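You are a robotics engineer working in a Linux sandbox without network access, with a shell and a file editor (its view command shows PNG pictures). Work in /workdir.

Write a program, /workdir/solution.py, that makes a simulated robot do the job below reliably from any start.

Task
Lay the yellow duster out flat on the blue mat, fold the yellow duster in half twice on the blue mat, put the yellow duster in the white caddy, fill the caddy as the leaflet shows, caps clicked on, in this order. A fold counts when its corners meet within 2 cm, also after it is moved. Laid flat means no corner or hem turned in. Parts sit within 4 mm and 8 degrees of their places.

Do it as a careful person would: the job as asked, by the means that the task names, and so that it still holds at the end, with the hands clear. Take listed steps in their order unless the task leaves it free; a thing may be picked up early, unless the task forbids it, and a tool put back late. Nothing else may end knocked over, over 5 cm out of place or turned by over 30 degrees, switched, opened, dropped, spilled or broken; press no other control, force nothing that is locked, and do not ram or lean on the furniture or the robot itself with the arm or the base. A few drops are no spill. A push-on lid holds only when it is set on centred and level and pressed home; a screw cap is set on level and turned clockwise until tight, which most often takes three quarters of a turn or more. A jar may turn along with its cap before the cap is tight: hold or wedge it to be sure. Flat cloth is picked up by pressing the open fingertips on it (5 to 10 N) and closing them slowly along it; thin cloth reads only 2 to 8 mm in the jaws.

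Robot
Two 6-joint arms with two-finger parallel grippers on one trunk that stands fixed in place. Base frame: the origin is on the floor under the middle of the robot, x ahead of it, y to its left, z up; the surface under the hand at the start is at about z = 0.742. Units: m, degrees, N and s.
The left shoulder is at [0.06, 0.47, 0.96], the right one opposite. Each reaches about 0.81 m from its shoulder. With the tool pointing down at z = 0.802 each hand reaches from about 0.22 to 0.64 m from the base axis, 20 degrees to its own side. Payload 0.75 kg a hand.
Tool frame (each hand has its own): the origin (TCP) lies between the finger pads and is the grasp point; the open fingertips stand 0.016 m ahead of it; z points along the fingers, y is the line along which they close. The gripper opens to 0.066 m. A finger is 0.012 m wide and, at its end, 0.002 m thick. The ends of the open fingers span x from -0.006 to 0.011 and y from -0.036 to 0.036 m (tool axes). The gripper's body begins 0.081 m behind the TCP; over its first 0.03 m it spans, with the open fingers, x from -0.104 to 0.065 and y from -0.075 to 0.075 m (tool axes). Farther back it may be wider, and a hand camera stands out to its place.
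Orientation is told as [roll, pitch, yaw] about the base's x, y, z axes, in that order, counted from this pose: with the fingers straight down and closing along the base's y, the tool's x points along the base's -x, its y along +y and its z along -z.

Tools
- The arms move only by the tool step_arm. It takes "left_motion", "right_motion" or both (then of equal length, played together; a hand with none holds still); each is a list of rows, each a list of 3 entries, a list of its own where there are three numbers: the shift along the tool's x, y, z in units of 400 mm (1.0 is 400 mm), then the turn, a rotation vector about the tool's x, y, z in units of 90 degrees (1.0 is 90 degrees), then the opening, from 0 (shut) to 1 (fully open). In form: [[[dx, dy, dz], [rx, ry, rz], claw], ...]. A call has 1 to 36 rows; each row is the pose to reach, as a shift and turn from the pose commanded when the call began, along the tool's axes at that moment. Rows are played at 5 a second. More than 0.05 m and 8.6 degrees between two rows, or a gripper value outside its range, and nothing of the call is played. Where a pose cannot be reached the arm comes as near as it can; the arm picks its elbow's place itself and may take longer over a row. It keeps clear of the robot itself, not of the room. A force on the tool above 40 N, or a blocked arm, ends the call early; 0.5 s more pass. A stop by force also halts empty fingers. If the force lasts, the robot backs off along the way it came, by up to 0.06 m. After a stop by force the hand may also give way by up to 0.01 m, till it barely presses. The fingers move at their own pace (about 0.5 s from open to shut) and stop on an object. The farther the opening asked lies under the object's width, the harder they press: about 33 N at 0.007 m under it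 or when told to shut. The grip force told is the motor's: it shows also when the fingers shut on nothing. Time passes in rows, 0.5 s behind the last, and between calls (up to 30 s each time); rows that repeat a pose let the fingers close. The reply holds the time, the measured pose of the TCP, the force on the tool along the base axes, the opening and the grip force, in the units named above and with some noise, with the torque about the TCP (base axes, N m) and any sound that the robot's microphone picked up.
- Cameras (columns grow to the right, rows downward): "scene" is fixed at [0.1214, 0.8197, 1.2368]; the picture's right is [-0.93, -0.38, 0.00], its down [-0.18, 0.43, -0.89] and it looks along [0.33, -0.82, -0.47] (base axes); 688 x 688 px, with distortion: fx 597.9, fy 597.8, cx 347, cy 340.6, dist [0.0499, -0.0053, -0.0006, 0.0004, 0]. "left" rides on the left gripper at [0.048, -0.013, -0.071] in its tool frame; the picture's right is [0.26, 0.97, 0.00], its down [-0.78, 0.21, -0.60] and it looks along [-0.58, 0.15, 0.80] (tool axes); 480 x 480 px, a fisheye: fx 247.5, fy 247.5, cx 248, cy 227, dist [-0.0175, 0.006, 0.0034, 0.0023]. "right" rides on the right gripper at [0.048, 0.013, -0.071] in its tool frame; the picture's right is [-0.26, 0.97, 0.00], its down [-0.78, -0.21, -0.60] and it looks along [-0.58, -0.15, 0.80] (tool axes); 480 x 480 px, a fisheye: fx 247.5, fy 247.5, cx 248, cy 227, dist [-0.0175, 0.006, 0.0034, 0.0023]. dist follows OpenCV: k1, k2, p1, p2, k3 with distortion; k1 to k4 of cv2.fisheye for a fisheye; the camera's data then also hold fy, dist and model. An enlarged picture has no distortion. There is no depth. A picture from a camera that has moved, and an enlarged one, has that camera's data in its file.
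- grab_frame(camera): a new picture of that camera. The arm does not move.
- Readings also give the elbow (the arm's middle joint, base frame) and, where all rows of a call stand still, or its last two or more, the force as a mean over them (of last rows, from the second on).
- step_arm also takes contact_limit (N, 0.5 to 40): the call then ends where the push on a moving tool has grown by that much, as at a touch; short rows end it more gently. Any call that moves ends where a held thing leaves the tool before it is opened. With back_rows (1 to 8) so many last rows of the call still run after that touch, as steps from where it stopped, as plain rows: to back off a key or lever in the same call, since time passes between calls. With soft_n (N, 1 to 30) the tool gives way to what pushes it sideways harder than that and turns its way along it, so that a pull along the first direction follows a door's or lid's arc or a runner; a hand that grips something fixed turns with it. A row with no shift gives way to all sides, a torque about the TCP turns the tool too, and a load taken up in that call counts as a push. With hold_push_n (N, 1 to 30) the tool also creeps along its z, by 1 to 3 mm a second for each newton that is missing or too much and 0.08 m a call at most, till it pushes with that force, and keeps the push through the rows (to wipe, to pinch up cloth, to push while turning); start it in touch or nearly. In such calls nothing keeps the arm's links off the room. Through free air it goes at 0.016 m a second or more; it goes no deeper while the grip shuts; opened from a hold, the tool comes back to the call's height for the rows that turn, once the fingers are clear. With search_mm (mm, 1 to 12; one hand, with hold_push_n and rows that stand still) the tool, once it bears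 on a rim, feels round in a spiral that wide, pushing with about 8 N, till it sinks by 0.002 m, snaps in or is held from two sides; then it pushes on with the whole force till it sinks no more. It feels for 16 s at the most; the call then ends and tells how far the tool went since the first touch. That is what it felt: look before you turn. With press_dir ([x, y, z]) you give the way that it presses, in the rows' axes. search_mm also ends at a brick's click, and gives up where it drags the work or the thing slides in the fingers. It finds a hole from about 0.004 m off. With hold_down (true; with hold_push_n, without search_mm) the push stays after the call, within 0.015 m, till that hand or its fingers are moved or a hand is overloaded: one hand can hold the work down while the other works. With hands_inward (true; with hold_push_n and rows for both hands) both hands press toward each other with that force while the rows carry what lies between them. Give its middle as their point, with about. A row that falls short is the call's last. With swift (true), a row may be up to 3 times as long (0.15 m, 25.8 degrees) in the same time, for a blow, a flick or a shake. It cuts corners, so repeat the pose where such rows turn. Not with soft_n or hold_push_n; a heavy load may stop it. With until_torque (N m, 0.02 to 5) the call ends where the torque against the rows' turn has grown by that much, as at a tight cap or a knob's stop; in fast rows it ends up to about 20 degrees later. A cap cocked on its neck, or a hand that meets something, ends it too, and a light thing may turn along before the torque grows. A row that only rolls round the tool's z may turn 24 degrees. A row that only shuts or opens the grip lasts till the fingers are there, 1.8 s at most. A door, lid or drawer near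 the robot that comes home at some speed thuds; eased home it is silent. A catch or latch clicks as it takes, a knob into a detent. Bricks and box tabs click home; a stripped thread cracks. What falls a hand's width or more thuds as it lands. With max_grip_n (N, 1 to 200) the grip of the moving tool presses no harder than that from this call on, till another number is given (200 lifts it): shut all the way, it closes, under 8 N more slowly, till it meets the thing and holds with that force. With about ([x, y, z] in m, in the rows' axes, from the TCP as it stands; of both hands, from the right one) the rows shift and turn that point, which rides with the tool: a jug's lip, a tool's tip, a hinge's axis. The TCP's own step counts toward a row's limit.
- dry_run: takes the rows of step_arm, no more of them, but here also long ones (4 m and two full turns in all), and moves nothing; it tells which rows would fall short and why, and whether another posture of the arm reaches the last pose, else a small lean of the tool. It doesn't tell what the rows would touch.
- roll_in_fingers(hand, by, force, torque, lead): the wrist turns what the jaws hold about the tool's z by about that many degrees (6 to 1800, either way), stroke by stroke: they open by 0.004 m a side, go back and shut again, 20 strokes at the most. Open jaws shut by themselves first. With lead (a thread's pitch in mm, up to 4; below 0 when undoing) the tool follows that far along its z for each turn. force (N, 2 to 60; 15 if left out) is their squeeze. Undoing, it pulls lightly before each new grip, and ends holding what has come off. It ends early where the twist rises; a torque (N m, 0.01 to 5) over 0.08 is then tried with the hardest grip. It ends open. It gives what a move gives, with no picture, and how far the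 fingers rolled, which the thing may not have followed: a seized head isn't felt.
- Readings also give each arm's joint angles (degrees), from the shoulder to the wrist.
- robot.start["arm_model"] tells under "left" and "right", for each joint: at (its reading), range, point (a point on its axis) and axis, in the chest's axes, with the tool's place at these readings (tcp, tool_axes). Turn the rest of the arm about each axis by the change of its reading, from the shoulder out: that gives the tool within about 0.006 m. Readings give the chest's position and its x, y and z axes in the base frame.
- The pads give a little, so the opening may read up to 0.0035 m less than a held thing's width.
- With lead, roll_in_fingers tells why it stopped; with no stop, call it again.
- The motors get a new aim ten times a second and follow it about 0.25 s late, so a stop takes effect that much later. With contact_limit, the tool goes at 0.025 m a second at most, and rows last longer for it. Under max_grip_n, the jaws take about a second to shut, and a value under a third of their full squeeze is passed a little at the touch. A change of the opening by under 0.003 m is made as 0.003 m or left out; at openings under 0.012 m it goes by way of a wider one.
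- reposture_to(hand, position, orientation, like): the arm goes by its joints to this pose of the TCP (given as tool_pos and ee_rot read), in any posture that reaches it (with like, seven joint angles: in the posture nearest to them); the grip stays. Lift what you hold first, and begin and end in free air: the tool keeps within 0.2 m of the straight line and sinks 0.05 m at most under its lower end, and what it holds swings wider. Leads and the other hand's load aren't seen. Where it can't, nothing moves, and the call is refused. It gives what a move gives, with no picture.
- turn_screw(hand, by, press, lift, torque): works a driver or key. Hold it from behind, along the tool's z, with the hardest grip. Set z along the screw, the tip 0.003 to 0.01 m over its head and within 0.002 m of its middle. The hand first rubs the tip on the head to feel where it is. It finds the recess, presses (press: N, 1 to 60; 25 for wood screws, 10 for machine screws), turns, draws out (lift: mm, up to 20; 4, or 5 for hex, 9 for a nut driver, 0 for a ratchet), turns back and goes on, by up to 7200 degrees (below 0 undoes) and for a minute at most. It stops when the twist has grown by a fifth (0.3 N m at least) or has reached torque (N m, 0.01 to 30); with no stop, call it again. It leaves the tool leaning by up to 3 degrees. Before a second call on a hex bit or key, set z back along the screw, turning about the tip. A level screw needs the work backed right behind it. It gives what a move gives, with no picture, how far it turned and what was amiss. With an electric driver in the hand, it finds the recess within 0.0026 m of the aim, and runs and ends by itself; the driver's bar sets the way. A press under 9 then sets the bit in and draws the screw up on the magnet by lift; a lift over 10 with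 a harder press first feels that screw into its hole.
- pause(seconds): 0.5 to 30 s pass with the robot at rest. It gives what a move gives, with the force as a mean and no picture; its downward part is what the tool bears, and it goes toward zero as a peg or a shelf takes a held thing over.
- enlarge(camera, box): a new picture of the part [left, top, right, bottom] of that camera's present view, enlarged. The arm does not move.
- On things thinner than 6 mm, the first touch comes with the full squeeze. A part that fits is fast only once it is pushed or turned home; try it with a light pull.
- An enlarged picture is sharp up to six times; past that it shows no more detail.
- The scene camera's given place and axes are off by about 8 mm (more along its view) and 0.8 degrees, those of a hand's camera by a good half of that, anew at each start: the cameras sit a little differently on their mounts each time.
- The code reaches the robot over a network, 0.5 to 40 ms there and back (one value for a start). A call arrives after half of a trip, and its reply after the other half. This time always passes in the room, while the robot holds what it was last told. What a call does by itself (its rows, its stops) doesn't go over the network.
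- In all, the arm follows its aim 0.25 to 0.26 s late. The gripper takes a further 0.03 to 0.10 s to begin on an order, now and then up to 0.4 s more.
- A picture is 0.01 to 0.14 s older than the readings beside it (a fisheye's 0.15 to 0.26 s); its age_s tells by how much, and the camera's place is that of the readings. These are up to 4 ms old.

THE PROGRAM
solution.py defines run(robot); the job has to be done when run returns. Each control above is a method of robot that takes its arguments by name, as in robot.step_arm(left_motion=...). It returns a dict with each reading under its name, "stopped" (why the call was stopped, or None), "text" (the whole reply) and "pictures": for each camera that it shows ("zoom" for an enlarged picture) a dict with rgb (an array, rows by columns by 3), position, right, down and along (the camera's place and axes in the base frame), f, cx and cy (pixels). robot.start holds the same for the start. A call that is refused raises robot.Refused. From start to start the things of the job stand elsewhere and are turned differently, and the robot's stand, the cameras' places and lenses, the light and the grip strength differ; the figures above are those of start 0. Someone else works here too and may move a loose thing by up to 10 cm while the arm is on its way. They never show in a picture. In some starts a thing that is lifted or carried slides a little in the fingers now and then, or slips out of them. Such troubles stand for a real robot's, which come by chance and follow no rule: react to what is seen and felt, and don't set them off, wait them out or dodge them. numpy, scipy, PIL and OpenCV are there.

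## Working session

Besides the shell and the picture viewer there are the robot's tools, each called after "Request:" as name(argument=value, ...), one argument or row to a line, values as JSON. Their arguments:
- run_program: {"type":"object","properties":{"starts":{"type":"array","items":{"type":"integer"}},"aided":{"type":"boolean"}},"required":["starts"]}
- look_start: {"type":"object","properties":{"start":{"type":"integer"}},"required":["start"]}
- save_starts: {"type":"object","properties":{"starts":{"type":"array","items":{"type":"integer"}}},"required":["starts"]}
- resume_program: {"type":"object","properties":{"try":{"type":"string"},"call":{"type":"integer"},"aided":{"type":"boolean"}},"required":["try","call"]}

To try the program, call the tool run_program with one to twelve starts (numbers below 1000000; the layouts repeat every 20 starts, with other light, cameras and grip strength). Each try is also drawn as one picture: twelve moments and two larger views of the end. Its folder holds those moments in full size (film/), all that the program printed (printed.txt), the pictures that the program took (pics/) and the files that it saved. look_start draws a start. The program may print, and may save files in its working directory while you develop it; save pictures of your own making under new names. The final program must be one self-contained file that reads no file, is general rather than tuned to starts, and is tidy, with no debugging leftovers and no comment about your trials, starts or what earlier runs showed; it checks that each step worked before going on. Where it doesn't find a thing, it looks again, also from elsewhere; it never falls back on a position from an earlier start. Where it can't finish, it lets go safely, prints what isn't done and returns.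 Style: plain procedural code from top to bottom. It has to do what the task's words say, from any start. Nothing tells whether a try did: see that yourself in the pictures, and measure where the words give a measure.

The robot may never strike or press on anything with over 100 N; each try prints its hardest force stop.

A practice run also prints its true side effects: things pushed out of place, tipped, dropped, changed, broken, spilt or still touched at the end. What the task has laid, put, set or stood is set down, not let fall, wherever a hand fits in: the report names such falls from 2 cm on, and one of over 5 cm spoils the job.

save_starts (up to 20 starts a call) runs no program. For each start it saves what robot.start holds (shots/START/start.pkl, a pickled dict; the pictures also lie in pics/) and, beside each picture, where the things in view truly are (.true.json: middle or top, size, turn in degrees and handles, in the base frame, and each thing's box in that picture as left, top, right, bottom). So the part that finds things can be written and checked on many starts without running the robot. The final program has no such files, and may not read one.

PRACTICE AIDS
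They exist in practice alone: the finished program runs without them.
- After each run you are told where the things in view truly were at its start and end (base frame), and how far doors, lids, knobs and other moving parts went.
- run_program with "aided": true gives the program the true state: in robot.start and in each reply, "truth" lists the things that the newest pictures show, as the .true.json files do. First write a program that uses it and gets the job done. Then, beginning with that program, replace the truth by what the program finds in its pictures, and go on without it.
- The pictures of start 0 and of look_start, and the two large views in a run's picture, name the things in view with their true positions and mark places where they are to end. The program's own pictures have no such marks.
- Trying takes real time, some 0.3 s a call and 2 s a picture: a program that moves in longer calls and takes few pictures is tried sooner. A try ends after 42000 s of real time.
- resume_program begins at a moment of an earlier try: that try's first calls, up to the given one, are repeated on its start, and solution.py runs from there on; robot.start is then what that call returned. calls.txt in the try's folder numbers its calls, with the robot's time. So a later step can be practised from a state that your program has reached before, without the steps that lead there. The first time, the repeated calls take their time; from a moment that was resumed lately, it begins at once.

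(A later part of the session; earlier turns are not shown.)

View /workdir/v/a.png

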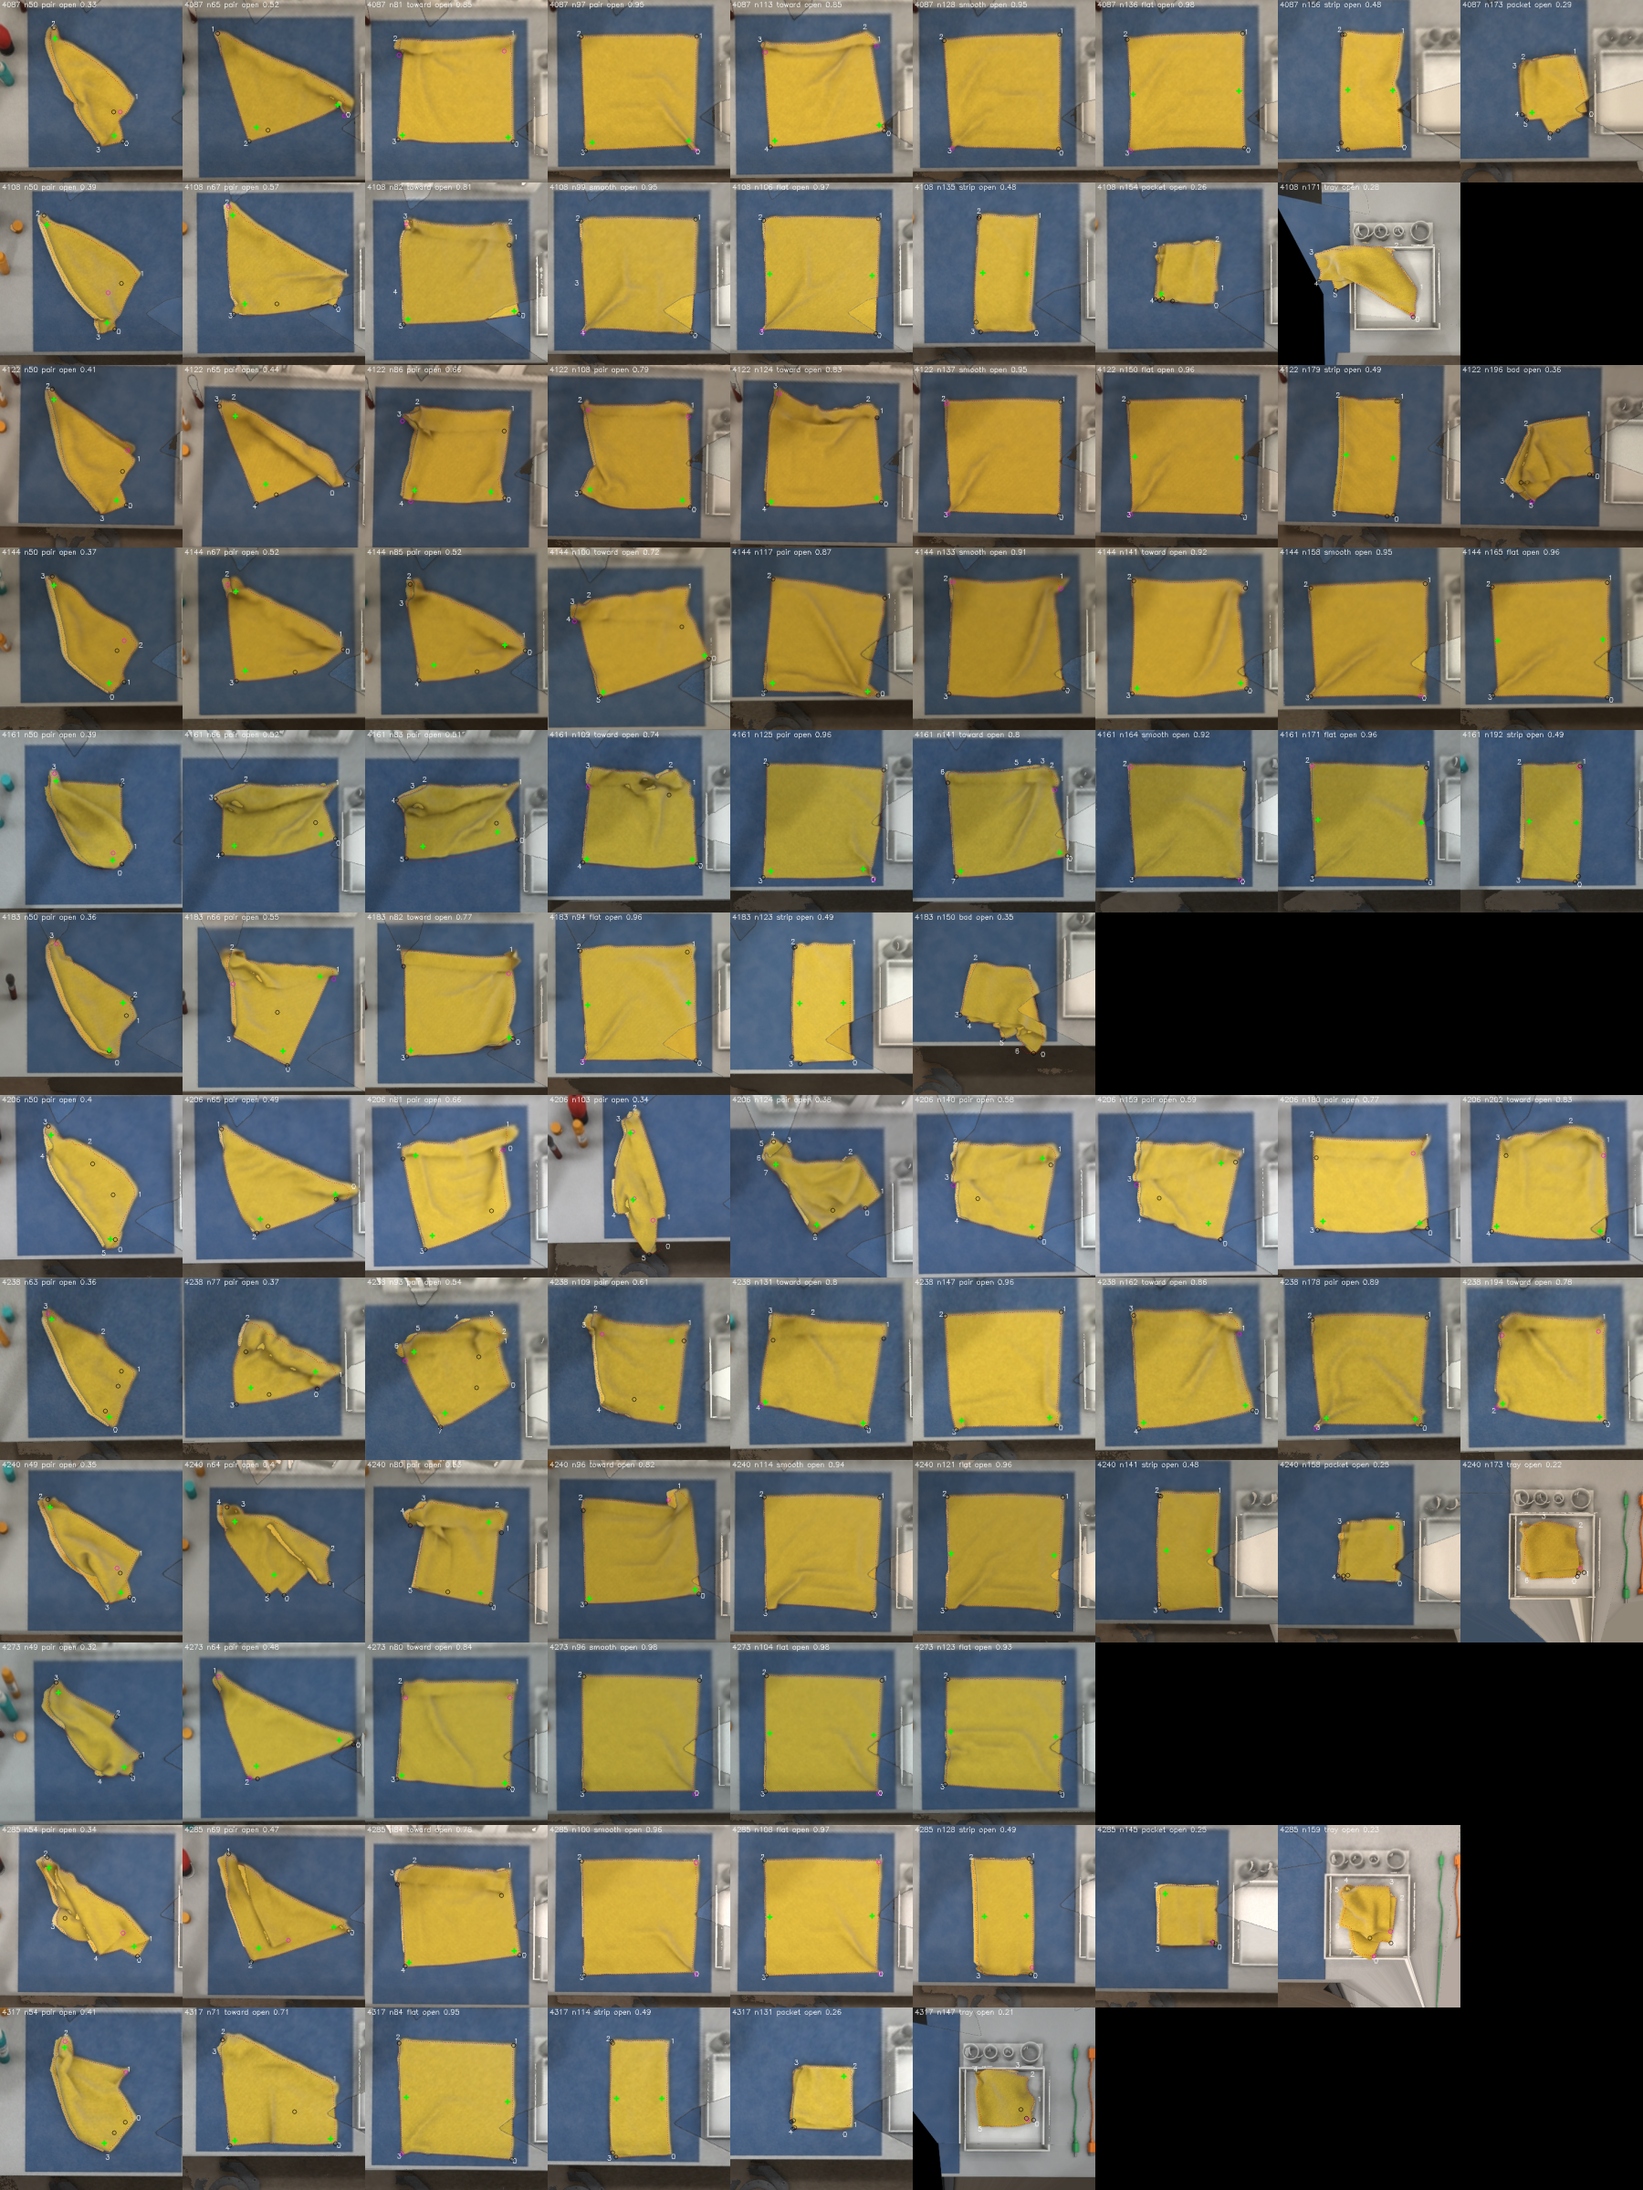

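```bash
cd /workdir && cat dev/e11.py dev/devtools.py src/g_clothsee.py src/i_unfold.py
```

```text
def body(robot):
    k=start_no()//20%12
    V.update(steps=12,unp=[4,4,0][k%3],give=[0.008,0.003][k//3%2],inset=0.018,open=0.032,mid=[0.044,0.032][k%2],mid_in=0.013,
             c_in=0.022,c_open=0.034,back=[0.033,0.026][k//2%2],m_in=0.014,m_open=0.04,inset3=0.025,open3=0.06,put=['stack','closed'][k//6],put_unp=k%2)
    begin(robot); views=calibrate(); dbg(V)
    heap=describe_cloth(views)
    find_caddy(); search_parts(list(SHAPES)); clear_mat(views,heap['centre'])
    cloth=lay_flat(find_cloth(heap['centre']),unit([1,-0.35])); checkpoint('flat'); tcloth('FLAT')
    loose=OTHER[closed_side()]
    for _ in range(2):
        ok=first_fold(cloth); cloth=find_cloth(work_centre())
        if ok: break
    tcloth('FOLD1'); checkpoint('f1')
    near,far=by_nearness(cloth['corners'])
    for row,other in ((near,far),(far,near)):
        v=close_look(loose,row[loose],unit(unit(other[loose]-row[loose])+unit(row[closed_side()]-row[loose]))); dbg('close',v is not None)
    if cloth['share']>0.6: return
    ok=second_fold(cloth); cloth=find_cloth(work_centre()); tcloth('FOLD2'); checkpoint('f2')
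    at=by_nearness(cloth['corners'])[0][loose]; close_look(loose,at,unit(cloth['centre']-at))
    if cloth['share']>0.33: snap(cloth,(),'bad'); return
    put_away(cloth)
    cloth=survey(S['caddy'][:2]); tcloth('TRAY'); snap(cloth,(),'tray'); checkpoint('tray')
    at=by_nearness(cloth['corners'])[0]['right']; close_look('right',at,unit(cloth['centre']-at))

# ================= development only =================
import os, pickle, time, json, traceback
np.set_printoptions(precision=4, suppress=True, linewidth=170)
DEV = dict(log=[], t0=time.time(), n=0)
def dbg(*a):
    with open('dbg.txt', 'a') as f:
        print('[%d %.0fs]' % (DEV['n'], S['reply']['t'] if 'reply' in S else 0), *a, file=f)
def start_no():
    return int(os.getcwd().split('start')[-1].split('_')[0])
class Spy:
    def __init__(s, robot): s.r = robot; s.start = robot.start; s.Refused = robot.Refused
    def __getattr__(s, name):
        def call(**kw):
            r = getattr(s.r, name)(**kw)
            DEV['n'] += 1
            if r.get('truth'): DEV['truth'] = {**DEV.get('truth', {}), **{t['name'] + ('2' if t['name'] == 'white caddy' and 'centre' in t else ''): t for t in r['truth']}}
            e = {k: v for k, v in r.items() if k not in ('pictures',)}
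            e.update(n=DEV['n'], wall=time.time() - DEV['t0'], call=name, kw=kw, aim=dict(S.get('aim', {})), command=dict(S.get('command', {})))
            DEV['log'].append(e)
            if r.get('stopped'): dbg('STOP', r['stopped'])
            for k in r:
                if 'sound' in k or 'heard' in k: dbg('SOUND', k, r[k])
            return r
        return call
def truth(name): return DEV['truth'][name]
_look = look
def look(camera, around=None):
    v = _look(camera, around)
    v['n'] = DEV['n']
    DEV['log'][-1]['view'] = {k: x for k, x in v.items() if k != 'rgb'}
    DEV['log'][-1]['view']['_live'] = v if 'mat' not in S else None
    return v
def state(): return {k: v for k, v in S.items() if k not in ('robot', 'tables')}
def checkpoint(name):
    pickle.dump((DEV['n'], state()), open('ck_%s.pkl' % name, 'wb')); dbg('CHECKPOINT', name, DEV['n'])
def restore(robot, path):
    n, st = pickle.load(open(path, 'rb')); S.clear(); S.update(st); S['robot'] = robot; DEV['n'] = n; S.setdefault('adrift', set()); S['tables'] = {}
def dev_run(robot, body):
    spy = Spy(robot)
    DEV['truth'] = {t['name'] + ('2' if t['name'] == 'white caddy' and 'centre' in t else ''): t for t in robot.start.get('truth') or []}
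    try: body(spy)
    except Exception:
        dbg(traceback.format_exc()); print(traceback.format_exc().strip().split("\n")[-1])
    finally:
        for e in DEV['log']:
            if 'view' in e:
                live = e['view'].pop('_live')
                if live is not None: e['view'].update(p=live['p'], R=live['R'])
        dbg('wall', round(time.time() - DEV['t0']))
        pickle.dump((DEV['log'], state()), open('log.pkl', 'wb'))
def to_mine(p):
    t = truth('blue mat')['top']; p = np.array(p, float)
    return (p - [t[0], t[1], 0]) @ turn_z(S['mat'][2]).T + [S['mat'][0], S['mat'][1], 0]
def true_corners(): return to_mine(truth('yellow duster')['own_corners'])
def tcloth(tag=''):
    if 'yellow duster' in DEV.get('truth', {}): dbg('T', tag, *tgaps(), ((true_corners() - [0, 0, MAT_Z]) * 1000).round().astype(int).tolist())
def load_run(name):
    import glob
    d = glob.glob('/workdir/runs/' + name)[0]
    log, st = pickle.load(open(d + '/log.pkl', 'rb')); S.clear(); S.update(st); S.setdefault('adrift', set()); S['tables'] = {}
    files = [f for f in sorted(glob.glob(d + '/pics/*.png'), key=lambda f: int(os.path.basename(f).split('_')[0])) if not os.path.basename(f).startswith('000')]
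    es = [e for e in log if 'view' in e]
    files = files[len(files) - len(es):] if len(files) > len(es) else files
    for e, f in zip(es, files): e['view']['file'] = f; e['view']['truth'] = e.get('truth')
    return log, [e['view'] for e in es]
def img(v):
    if 'rgb' not in v: v['rgb'] = cv2.imread(v['file'])[..., ::-1].copy()
    return v
def grid(ims, cols, out='/workdir/v/a.png'):
    h = max(i.shape[0] for i in ims); w = max(i.shape[1] for i in ims)
    ims = [np.pad(i, ((0, h - i.shape[0]), (0, w - i.shape[1]), (0, 0))) for i in ims]
    while len(ims) % cols: ims.append(ims[0] * 0)
    cv2.imwrite(out, np.vstack([np.hstack(ims[i:i + cols]) for i in range(0, len(ims), cols)])[..., ::-1])
def true_parts():
    for n, t in [('bottle', 'screen mist bottle'), ('tube', 'swab tube'), ('brush', 'lens brush'), ('blower', 'air blower'), ('bottle cap', 'bottle cap'), ('tube cap', 'tube cap')]:
        if t in DEV['truth']: S['parts'][n] = (at_height(to_mine(truth(t)['centre']), 0.74), UP)
    m = truth('blue mat')['top']; S['caddy'] = np.r_[to_mine([m[0] - .047, m[1] - .335, 0])[:2], S['mat'][2]]
def plan_image(cloth, marks=(), half=0.25, n=330, centre=None):
    c = cloth['centre'] if centre is None else centre
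    xs = c[0] + np.linspace(half, -half, n); ys = c[1] + np.linspace(half, -half, n)
    P = np.stack([*np.meshgrid(xs, ys, indexing='ij'), np.full((n, n), MAT_Z)], -1)
    ims = [sample(v['rgb'], project(v, P)) for v in cloth['views'][:2]]
    im = np.ascontiguousarray(np.where((ims[0].max(2) < 0.6 * ims[-1].max(2))[..., None], ims[-1], ims[0]))
    px = lambda p: (int(round((c[1] + half - p[1]) / (2 * half) * (n - 1))), int(round((c[0] + half - p[0]) / (2 * half) * (n - 1))))
    for p in cloth['outline'][::3]: cv2.circle(im, px(p), 0, (255, 0, 0), -1)
    for i, t in enumerate(cloth['tips']): cv2.putText(im, str(i), px(t['at'] - 0.015 * t['inward'] + [-.005, .005]), 0, 0.4, (255, 255, 255), 1)
    for p in cloth.get('true', []): cv2.circle(im, px(p), 4, (255, 0, 255) if p[2] > 0.752 else (0, 0, 0), 1)
    for p in marks: cv2.drawMarker(im, px(p), (0, 255, 0), cv2.MARKER_CROSS, 9, 2)
    return im
def tgaps():
    if 'yellow duster' not in DEV.get('truth', {}): return ''
    C = true_corners(); return truth('yellow duster')['lies_open'], np.round([norm(C[i] - C[j]) * 1000 for i, j in ((0, 1), (1, 2), (2, 3), (3, 0), (0, 2), (1, 3))]).astype(int).tolist()
def snap(cloth, marks=(), tag=''):
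    marks = [g[0] + g[1] @ TIP for g in marks.values()] if isinstance(marks, dict) else marks or ()
    if 'yellow duster' in DEV.get('truth', {}) and DEV['log'][-1].get('truth') is not None:
        cloth['true'] = true_corners(); cloth['open'] = truth('yellow duster')['lies_open']
    im = plan_image(cloth, marks)
    cv2.putText(im, '%d n%d %s open %s' % (start_no(), DEV['n'], tag, cloth.get('open')), (3, 12), 0, 0.42, (255, 255, 255), 1)
    cv2.imwrite('snap_%04d.png' % DEV['n'], im[..., ::-1])
    pickle.dump({**{k: x for k, x in cloth.items() if k not in ('views', 'cells')}, 'tag': tag, 'marks': marks,
                 'views': [v['n'] for v in cloth['views']]}, open('cloth_%04d.pkl' % DEV['n'], 'wb'))

TN = {'bottle': 'screen mist bottle', 'tube': 'swab tube', 'brush': 'lens brush', 'blower': 'air blower', 'bottle cap': 'bottle cap', 'tube cap': 'tube cap'}
def off_truth(name, place):
    t = DEV.get('truth', {}).get(TN[name])
    if not t or 'blue mat' not in DEV['truth']: return ''
    return 'err %s tilt %.1f/%s' % (((middle_of(name, place) - to_mine(t['centre'])) * 1000).round(1).tolist(), np.degrees(np.arccos(min(1, place[1][2]))), t.get('tilt'))
def load_truth(log):
    DEV['truth'] = {}
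    for l in log:
        for t in l.get('truth') or []: DEV['truth'].setdefault(t['name'] + ('2' if t['name'] == 'white caddy' and 'centre' in t else ''), t)
def true_off(name):
    T = DEV.get('truth', {}); t = T.get(TN[name])
    if not t: return ''
    if name in CAP_ON:
        b = CAP_ON[name][0]; ref = np.array(T[TN[b]]['centre']) + [0, 0, CAP_ON[name][1] - PARTS[b][1] / 2 + PARTS[name][1] / 2]
    else:
        if 'white caddy' not in T: return ''
        ref = np.array(T['white caddy']['top']) + [WELL_ROW, WELLS[name][0], PARTS[name][1] / 2]
    return ((np.array(t['centre']) - ref) * 1000).round(1).tolist(), t.get('tilt')


# ---------------------------------------------------------------- seeing the duster

SIDE_LENGTH = 0.313
CELL = 0.0015
PLAN = np.stack([*np.meshgrid(np.arange(0.15, 0.87, CELL), np.arange(-0.6, 0.68, CELL), indexing="ij")], -1)


def cloth_mask(view):
    h, s, v = hsv(view)
    sure = tidy((h > 40) & (h < 62) & (s > 0.5) & (v > 25), 2)
    return tidy((h > 38) & (h < 90) & (s > 0.25) & grow(sure, 8))


def bare_mask(view):
    """Where the mat, the table or the caddy is seen."""
    h, s, v = hsv(view)
    return ((h > 150) & (h < 250) & (s > 0.15) & (v > 50) & ((h > 196) | (s < 0.4))) | ((s < 0.3) & (v > 100))


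def footprint(views, heights):
    """The cells of the plan over which, at one of the heights, some camera sees the duster and none sees past it."""
    masks = [(cloth_mask(view), bare_mask(view)) for view in views]
    found = np.zeros(PLAN.shape[:2], bool)
    for z in heights:
        points = np.dstack([PLAN, np.full(PLAN.shape[:2], MAT_Z + z)])
        seen, past = np.zeros_like(found), np.zeros_like(found)
        for view, (cloth, bare) in zip(views, masks):
            pixels = project(view, points)
            seen |= sample(cloth.astype(np.float32), pixels) > 0.5
            past |= sample((bare & ~cloth).astype(np.float32), pixels) > 0.5
        found |= seen & ~past
    labels, count = ndimage.label(tidy(found, 2))
    sizes = np.bincount(labels.ravel())[1:]
    return ndimage.binary_fill_holes(labels == 1 + sizes.argmax()) if count and sizes.max() * CELL ** 2 > 0.004 else None


def outline_of(cells, spacing=0.002):
    """Evenly spaced points round a footprint, anticlockwise."""
    contour = max(cv2.findContours(cells.astype(np.uint8), cv2.RETR_EXTERNAL, cv2.CHAIN_APPROX_NONE)[0], key=len)[:, 0]
    points = ndimage.gaussian_filter1d(PLAN[contour[:, 1], contour[:, 0]], 1.0, axis=0, mode="wrap")
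    if cv2.contourArea(points.astype(np.float32), True) < 0:
        points = points[::-1]
    points = np.vstack([points, points[:1]])
    along = np.r_[0, np.cumsum(norm(np.diff(points, axis=0)))]
    marks = np.arange(0, along[-1], spacing)
    return np.c_[np.interp(marks, along, points[:, 0]), np.interp(marks, along, points[:, 1])]


def cross(a, b):
    return a[..., 0] * b[..., 1] - a[..., 1] * b[..., 0]


def inner_angles(outline, span):
    ahead, behind = np.roll(outline, -span, 0) - outline, np.roll(outline, span, 0) - outline
    return np.degrees(np.arctan2(cross(ahead, behind), (ahead * behind).sum(1))) % 360


def outline_tips(outline):
    """The outline's convex vertices: place, inward direction, angle and index."""
    angles = inner_angles(outline, 10)
    found = []
    for i in np.flatnonzero((angles < 150) & (angles == ndimage.minimum_filter1d(angles, 21, mode="wrap"))):
        ahead = np.roll(outline, -i, 0)
        behind = np.roll(ahead[::-1], 1, 0)
        a, b = unit(ahead[13] - ahead[3]), unit(behind[13] - behind[3])
        found.append(dict(at=outline[i], inward=unit(unit(ahead[18] - ahead[0]) + unit(behind[18] - behind[0])), index=i,
                          angle=np.degrees(np.arctan2(cross(a, b), a @ b))))
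    return found


def bulge(outline, a, b):
    """How far the outline strays from the straight line between two of its points, the shorter way round."""
    i, j = sorted(norm(outline - point).argmin() for point in (a, b))
    between = outline[i:j + 1] if j - i < len(outline) / 2 else np.vstack([outline[j:], outline[:i + 1]])
    return np.abs(cross(between - a, unit(b - a))).max()


def survey_pose(hand, centre, height=1.13):
    heading = bearing(hand, centre)
    out = min(0.46, norm(centre[:2] - S["shoulder"][hand][:2]) - 0.13)
    return at_height(S["shoulder"][hand][:2] + out * direction(heading), height), facing(heading, 8), JAW


def box_round(centre, half, top=MAT_Z):
    return np.array([[centre[0] + a * half, centre[1] + b * half, z] for a in (-1, 0, 1) for b in (-1, 0, 1) for z in (MAT_Z, top)])


def quad_of(outline):
    """The four corners of a roughly rectangular outline, anticlockwise, and those of the least rectangle round it."""
    box = cv2.boxPoints(cv2.minAreaRect((outline * 1000).astype(np.float32))).astype(float) / 1000
    box = box if cross(box[1] - box[0], box[2] - box[1]) > 0 else box[::-1]
    outward = unit(box - np.roll(box, 1, 0)) + unit(box - np.roll(box, -1, 0))
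    return np.array([sharpened(outline, i) for i in (outline @ outward.T).argmax(0)]), box


def sharpened(outline, index):
    """Where the two sides of a rounded vertex meet."""
    ahead = np.roll(outline, -index, 0)
    behind = np.roll(ahead[::-1], 1, 0)
    (p, a), (q, b) = [(side[5:12].mean(0), unit(side[14:22].mean(0) - side[5:12].mean(0))) for side in (ahead, behind)]
    shift = p + a * cross(q - p, b) / (cross(a, b) + 1e-9) - outline[index]
    return outline[index] + shift * min(1, 0.008 / norm(shift))


def describe_cloth(views, heights=(0.002, 0.012, 0.024)):
    cells = footprint(views, heights)
    if cells is None:
        return None
    outline = outline_of(cells)
    corners, box = quad_of(outline)
    return dict(views=views, outline=outline, tips=outline_tips(outline), centre=PLAN[cells].mean(0),
                share=cells.sum() * (CELL / SIDE_LENGTH) ** 2, corners=corners, box=box)


def survey(centre, half=0.25):
    """Look down on the duster from two places: with both hands, or with one where it lies to a side."""
    if abs(centre[1]) < 0.21:
        travel({hand: survey_pose(hand, centre) for hand in HANDS}, hold=1)
        return describe_cloth([look(hand, box_round(centre, half)) for hand in HANDS])
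    hand, views = "left" if centre[1] > 0 else "right", []
    for shift in ([0.06, 0.05], [0.0, -0.12]):
        R = facing(bearing(hand, centre), 8)
        p = pulled_in(hand, at_height(centre + np.multiply(shift, [1, SIDE[hand]]), 1.02), R)
        travel({hand: (p, R, JAW), OTHER[hand]: rest_pose(OTHER[hand])}, hold=1)
        views.append(look(hand, box_round(centre, 0.7 * half)))
    return describe_cloth(views)


def find_cloth(near, half=0.25):
    """Look for the duster about a place, and then all over the table."""
    for spot in [near] + list(S["mat"][:2] + np.array([[0, 0], [-0.1, 0.34], [-0.05, -0.34], [0.15, 0.3]])):
        cloth = survey(spot, half)
        if cloth is not None and np.abs(cloth["outline"] - spot).max() > 0.96 * half:
            cloth = survey(cloth["centre"], 0.28)
        if cloth is not None:
            return cloth
        half = 0.3
    raise GiveUp("the duster was not found")


def on_mat(points, margin=0.0):
    return (np.abs((points - S["mat"][:2]) @ turn_z(S["mat"][2])[:2, :2]) < MAT_HALF - margin).all()


def ground_at(xy):
    """The height of what a thing lies or stands on there."""
    if "caddy" in S and np.abs((xy[:2] - S["caddy"][:2]) @ turn_z(S["caddy"][2])[:2, :2]).max() < TRAY_HALF:
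        return FLOOR_Z
    return MAT_Z if on_mat(xy[:2]) else TABLE_Z


# ---------------------------------------------------------------- laying the duster out


def by_nearness(corners):
    """The near and the far corners of a quadrangle, each by the hand on its side."""
    turns = [np.roll(corners, -i, 0) for i in range(4)]
    near_left, near_right, far_right, far_left = max(turns, key=lambda c: unit(c[2] + c[3] - c[0] - c[1])[0])
    return {"left": near_left, "right": near_right}, {"left": far_left, "right": far_right}


def is_corner(cloth, point):
    return any(norm(tip["at"] - point) < 0.011 and 60 < tip["angle"] < 112 for tip in cloth["tips"])


def is_hem(cloth, a, b, shortest):
    return is_corner(cloth, a) and is_corner(cloth, b) and shortest < norm(a - b) < SIDE_LENGTH + 0.02 and bulge(cloth["outline"], a, b) < 0.022


def is_square(cloth, share, shortest):
    corners = cloth["corners"]
    return cloth["share"] > share and all(is_hem(cloth, a, b, shortest) for a, b in zip(corners, np.roll(corners, 1, 0)))


def fetch(cloth, toward, attempt):
    """Take the duster by one corner, if it can be the farthest toward a direction, and drag it out on the mat."""
    inset, opening = ((0.022, 0.04), (0.032, 0.05), (0.045, 0.04))[attempt % 3]
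    tips = sorted(cloth["tips"], key=lambda tip: 0.0006 * max(0, tip["angle"] - 110) - tip["at"] @ toward)
    for tip in tips + [dict(at=cloth["centre"], inward=-toward)]:
        hands = sorted(HANDS, key=lambda hand: SIDE[hand] * (-0.08 - tip["at"][1]))
        for hand in hands if (tip["at"] + inset * tip["inward"])[0] > S["mat"][0] - MAT_HALF[0] + 0.01 else []:
            for _, goal in corner_options(hand, tip["at"], tip["inward"], inset, opening, 0.3)[:1]:
                snap(cloth, {hand: goal}, 'fetch')  #DBG
                return pinch({hand: goal}) and drag_out(hand)
    return False


def promise(cloth, a, b, kite):
    """How well the duster should open when it hangs from two tips. What hung lowest last time lies nearest, and is a true corner."""
    length = norm(a["at"] - b["at"])
    sharp = np.prod([np.interp(tip["angle"], [100, 140], [1, 0.5]) for tip in (a, b)])
    if kite:
        return np.exp((length - 0.4) / 0.05) * sharp
    lowest = min(a["at"][0], b["at"][0]) - cloth["outline"][:, 0].min()
    return (sharp * np.exp(-((length - 0.295) / 0.07) ** 2) * np.interp(lowest, [0.01, 0.1], [1, 0.6])
            * np.interp(bulge(cloth["outline"], a["at"], b["at"]), [0.01, 0.06], [1, 0.4]))


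def best_pair(cloth, kite, attempt):
    """Poses with which to take the duster by the two tips that promise most, or None.

    Where two corners may lie on each other, the pinch is set back so that it takes the upper one alone."""
    pairs = [(promise(cloth, left, right, kite), left, right) for left in cloth["tips"] for right in cloth["tips"]
             if norm(left["at"] - right["at"]) > 0.15 and abs(wrap(angle_of(left["at"] - right["at"]) - 90)) < 100]
    best = None
    for worth, left, right in sorted(pairs, key=lambda pair: -pair[0]):
        if best is not None and worth < best[0]:
            break
        skew, options = wrap(angle_of(left["at"] - right["at"]) - 90), {}
        for hand, tip in zip(HANDS, (left, right)):
            doubled = not kite and cloth["share"] < 0.7 and tip["angle"] > 72
            inset, opening = (((0.038, 0.036), (0.055, 0.04), (0.022, 0.036)) if doubled else ((0.025, 0.044), (0.035, 0.05), (0.02, 0.044)))[attempt % 3]
            options[hand] = corner_options(hand, tip["at"], tip["inward"], inset, opening, 0.3, skew - SIDE[hand] * 35)
        found = pair_poses(options)
        if found and (best is None or worth * (1 - 0.03 * found[0]) > best[0]):
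            best = worth * (1 - 0.03 * found[0]), found[1]


def spread_away(goals):
    """Lift the duster by two points and lay it down away from the robot; aslant if it hangs by its diagonal."""
    centre = work_centre()
    near = np.array([max(0.27, centre[0] - 0.21), centre[1]])
    if not pinch(goals):
        return False
    hang_up(near, 0.33, 90, 0.02)
    if not still_held():
        return False
    span = stretch(0.39)
    if span < 0.325:
        lay_down(near, centre + [0.15, 0], 0.33, 90, span)
    else:
        carry(line_ways([(near + [0.01, 0.04], 0.27, 62, span)]))
        lay_down(near + [0.01, 0.04], np.array([centre[0] + 0.07, S["mat"][1] - 0.005]), 0.27, 62, span)
    let_go(HANDS)
    return True


def near_corner_poses(corners, inset, opening, gives=None):
    near, far = by_nearness(corners)
    inward = {h: unit(unit(far[h] - near[h]) + unit(near[OTHER[h]] - near[h])) for h in HANDS}
    found = pair_poses({h: corner_options(h, near[h] + (gives[h] if gives else 0), inward[h], inset, opening, 3) for h in HANDS})
    return found and found[1]


def square_at(centre, turn=0.0):
    return centre + SIDE_LENGTH / 2 * np.array([[-1, -1], [1, -1], [1, 1], [-1, 1]]) @ turn_z(turn)[:2, :2].T


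def spread_toward(cloth, attempt):
    """Lift the duster by its near corners, lay it down toward the robot and spread the corners out again."""
    inset, opening = V['inset'] + 0.004 * (attempt % 2), V['open'] + 0.006 * (attempt % 2)
    centre, near = work_centre(), by_nearness(cloth["corners"])[0]
    goals = near_corner_poses(cloth["corners"], inset, opening)
    ends = near_corner_poses(square_at(centre), inset, opening, {h: np.array([0, -SIDE[h] * V['give']]) for h in HANDS})
    snap(cloth, goals, 'toward')  #DBG
    if not goals or not ends or not pinch(goals, {h: (V['give'] + 0.002) * unit(near[OTHER[h]] - near[h]) for h in HANDS}):
        return False
    far = np.array([min(centre[0] + 0.21, 0.69), centre[1]])
    span = SIDE_LENGTH - inset * 2 ** 0.5 - 2 * V['give']
    hang_up(far, 0.32, 90, held_span() - span)
    if not still_held():
        return False
    lay_down(far, centre + [inset / 2 ** 0.5 - SIDE_LENGTH / 2 + 0.008, 0], 0.32, 90, span)
    if V['unp']:
        unpinch(ends, {h: np.array([-0.004, SIDE[h] * (V['give'] + 0.005)]) for h in HANDS})
    else:
        let_go(HANDS)
    return True


def smooth(cloth):
    """Stroke the corners out to where they lie when the duster is flat."""
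    corners = cloth["corners"]
    spokes = (corners - corners.mean(0)) @ [1, 1j]
    ideal = square_at(corners.mean(0), np.degrees(np.angle((spokes * 1j ** -np.arange(4)).sum())) + 135)
    for row, ideal_row in zip(by_nearness(corners), by_nearness(ideal)):
        inward = {h: unit(corners.mean(0) - row[h]) for h in HANDS}
        pulls = {h: ideal_row[h] - row[h] for h in HANDS}
        found = pair_poses({h: corner_options(h, row[h], inward[h], 0.028, 0.01, 0) for h in HANDS})
        dbg('smooth', *[(pulls[h] * 1000).round().tolist() for h in HANDS])  #DBG
        if found and max(-pulls[h] @ inward[h] for h in HANDS) > 0.005:
            stroke(found[1], {h: 1.3 * pulls[h] - 0.007 * inward[h] for h in HANDS})


def lay_flat(cloth, toward):
    """Open the duster out, beginning with its corner that lies toward a direction. Returns what is seen of it when it is flat."""
    last, best, idle, finals = None, 0.0, 9, 0
    for step in range(V['steps']):
        near = by_nearness(cloth["corners"])[0]
        best, idle = (cloth["share"], 0) if last and cloth["share"] > best + 0.08 else (best, idle + 1)
        dbg('STEP', step, last, round(cloth['share'], 3), (norm(cloth['corners'] - np.roll(cloth['corners'], 1, 0)) * 1000).round().tolist(), [is_corner(cloth, c) for c in cloth['corners']], tgaps())  #DBG
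        if is_square(cloth, 0.97 - 0.005 * min(finals, 5), 0.299 - 0.001 * min(finals, 5)) and on_mat(cloth["corners"]):
            return cloth
        if idle > 5 or not on_mat(cloth["centre"], 0.06):
            last, best = "kite" if fetch(cloth, toward, step) else None, 0.0
            toward = direction(180 + 40 * (step % 3 - 1)) if last else toward
        elif last != "smoothed" and is_square(cloth, 0.915, 0.28) and on_mat(cloth["corners"]):
            snap(cloth, {}, 'smooth')  #DBG
            smooth(cloth)
            last = "smoothed"
        elif cloth["share"] > 0.72 and is_hem(cloth, near["left"], near["right"], 0.285 if last == "laid" else 0.295) and last != "missed":
            last = "spread" if spread_toward(cloth, finals) else "missed"
            finals += 1
        else:
            goals = best_pair(cloth, last == "kite", idle)
            snap(cloth, goals, 'pair')  #DBG
            last = "laid" if goals and spread_away(goals) else last
        cloth = find_cloth(work_centre() if last else cloth["centre"])
    raise GiveUp("the duster does not lie flat")
```

```bash
cd /workdir; ls runs | sed 's/_.*//' | uniq -c | tr '\n' ' '; ls dev
```

```text
      1 002       4 003       3 004       4 005       6 006       1 007       1 008      12 009      12 010       1 011       1 012       1 013       1 014       1 015       1 016       1 017       1 018       1 019       1 020       1 021       1 022       1 023       1 024       1 025       1 026       6 027       4 028       3 029       4 030       4 031       4 032      12 033       8 034      12 035 __pycache__
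an1.py
an10.py
an11.py
an12.py
an13.py
an14.py
an15.py
an16.py
an17.py
an2.py
an3.py
an4.py
an5.py
an6.py
an7.py
an8.py
an9.py
c1.py
c2.py
cal1.pkl
cam0.py
d.sh
devtools.py
e10.py
e11.py
e2.py
e3.py
e4.py
e5.py
e6.py
e7.py
e8.py
e9.py
ed.py
kin0.py
lib0.py
m1.py
m2.py
m3.py
m4.py
m5.py
m6.py
m7.py
m8.py
m9.py
mock.py
old_classical.txt
old_pushback.txt
old_shovel.txt
old_tent.txt
old_twist.txt
p1.py
p2.py
p3.py
p4.py
p5.py
p6.py
p7.py
p8.py
pm.py
servo.npy
sol.py
src_026
src_028
src_032
src_034
src_035
src_035b
t1.py
t2.py
t3.py
t4.py
t5.py
t6.py
t7.py
t8.py
t9.py
```

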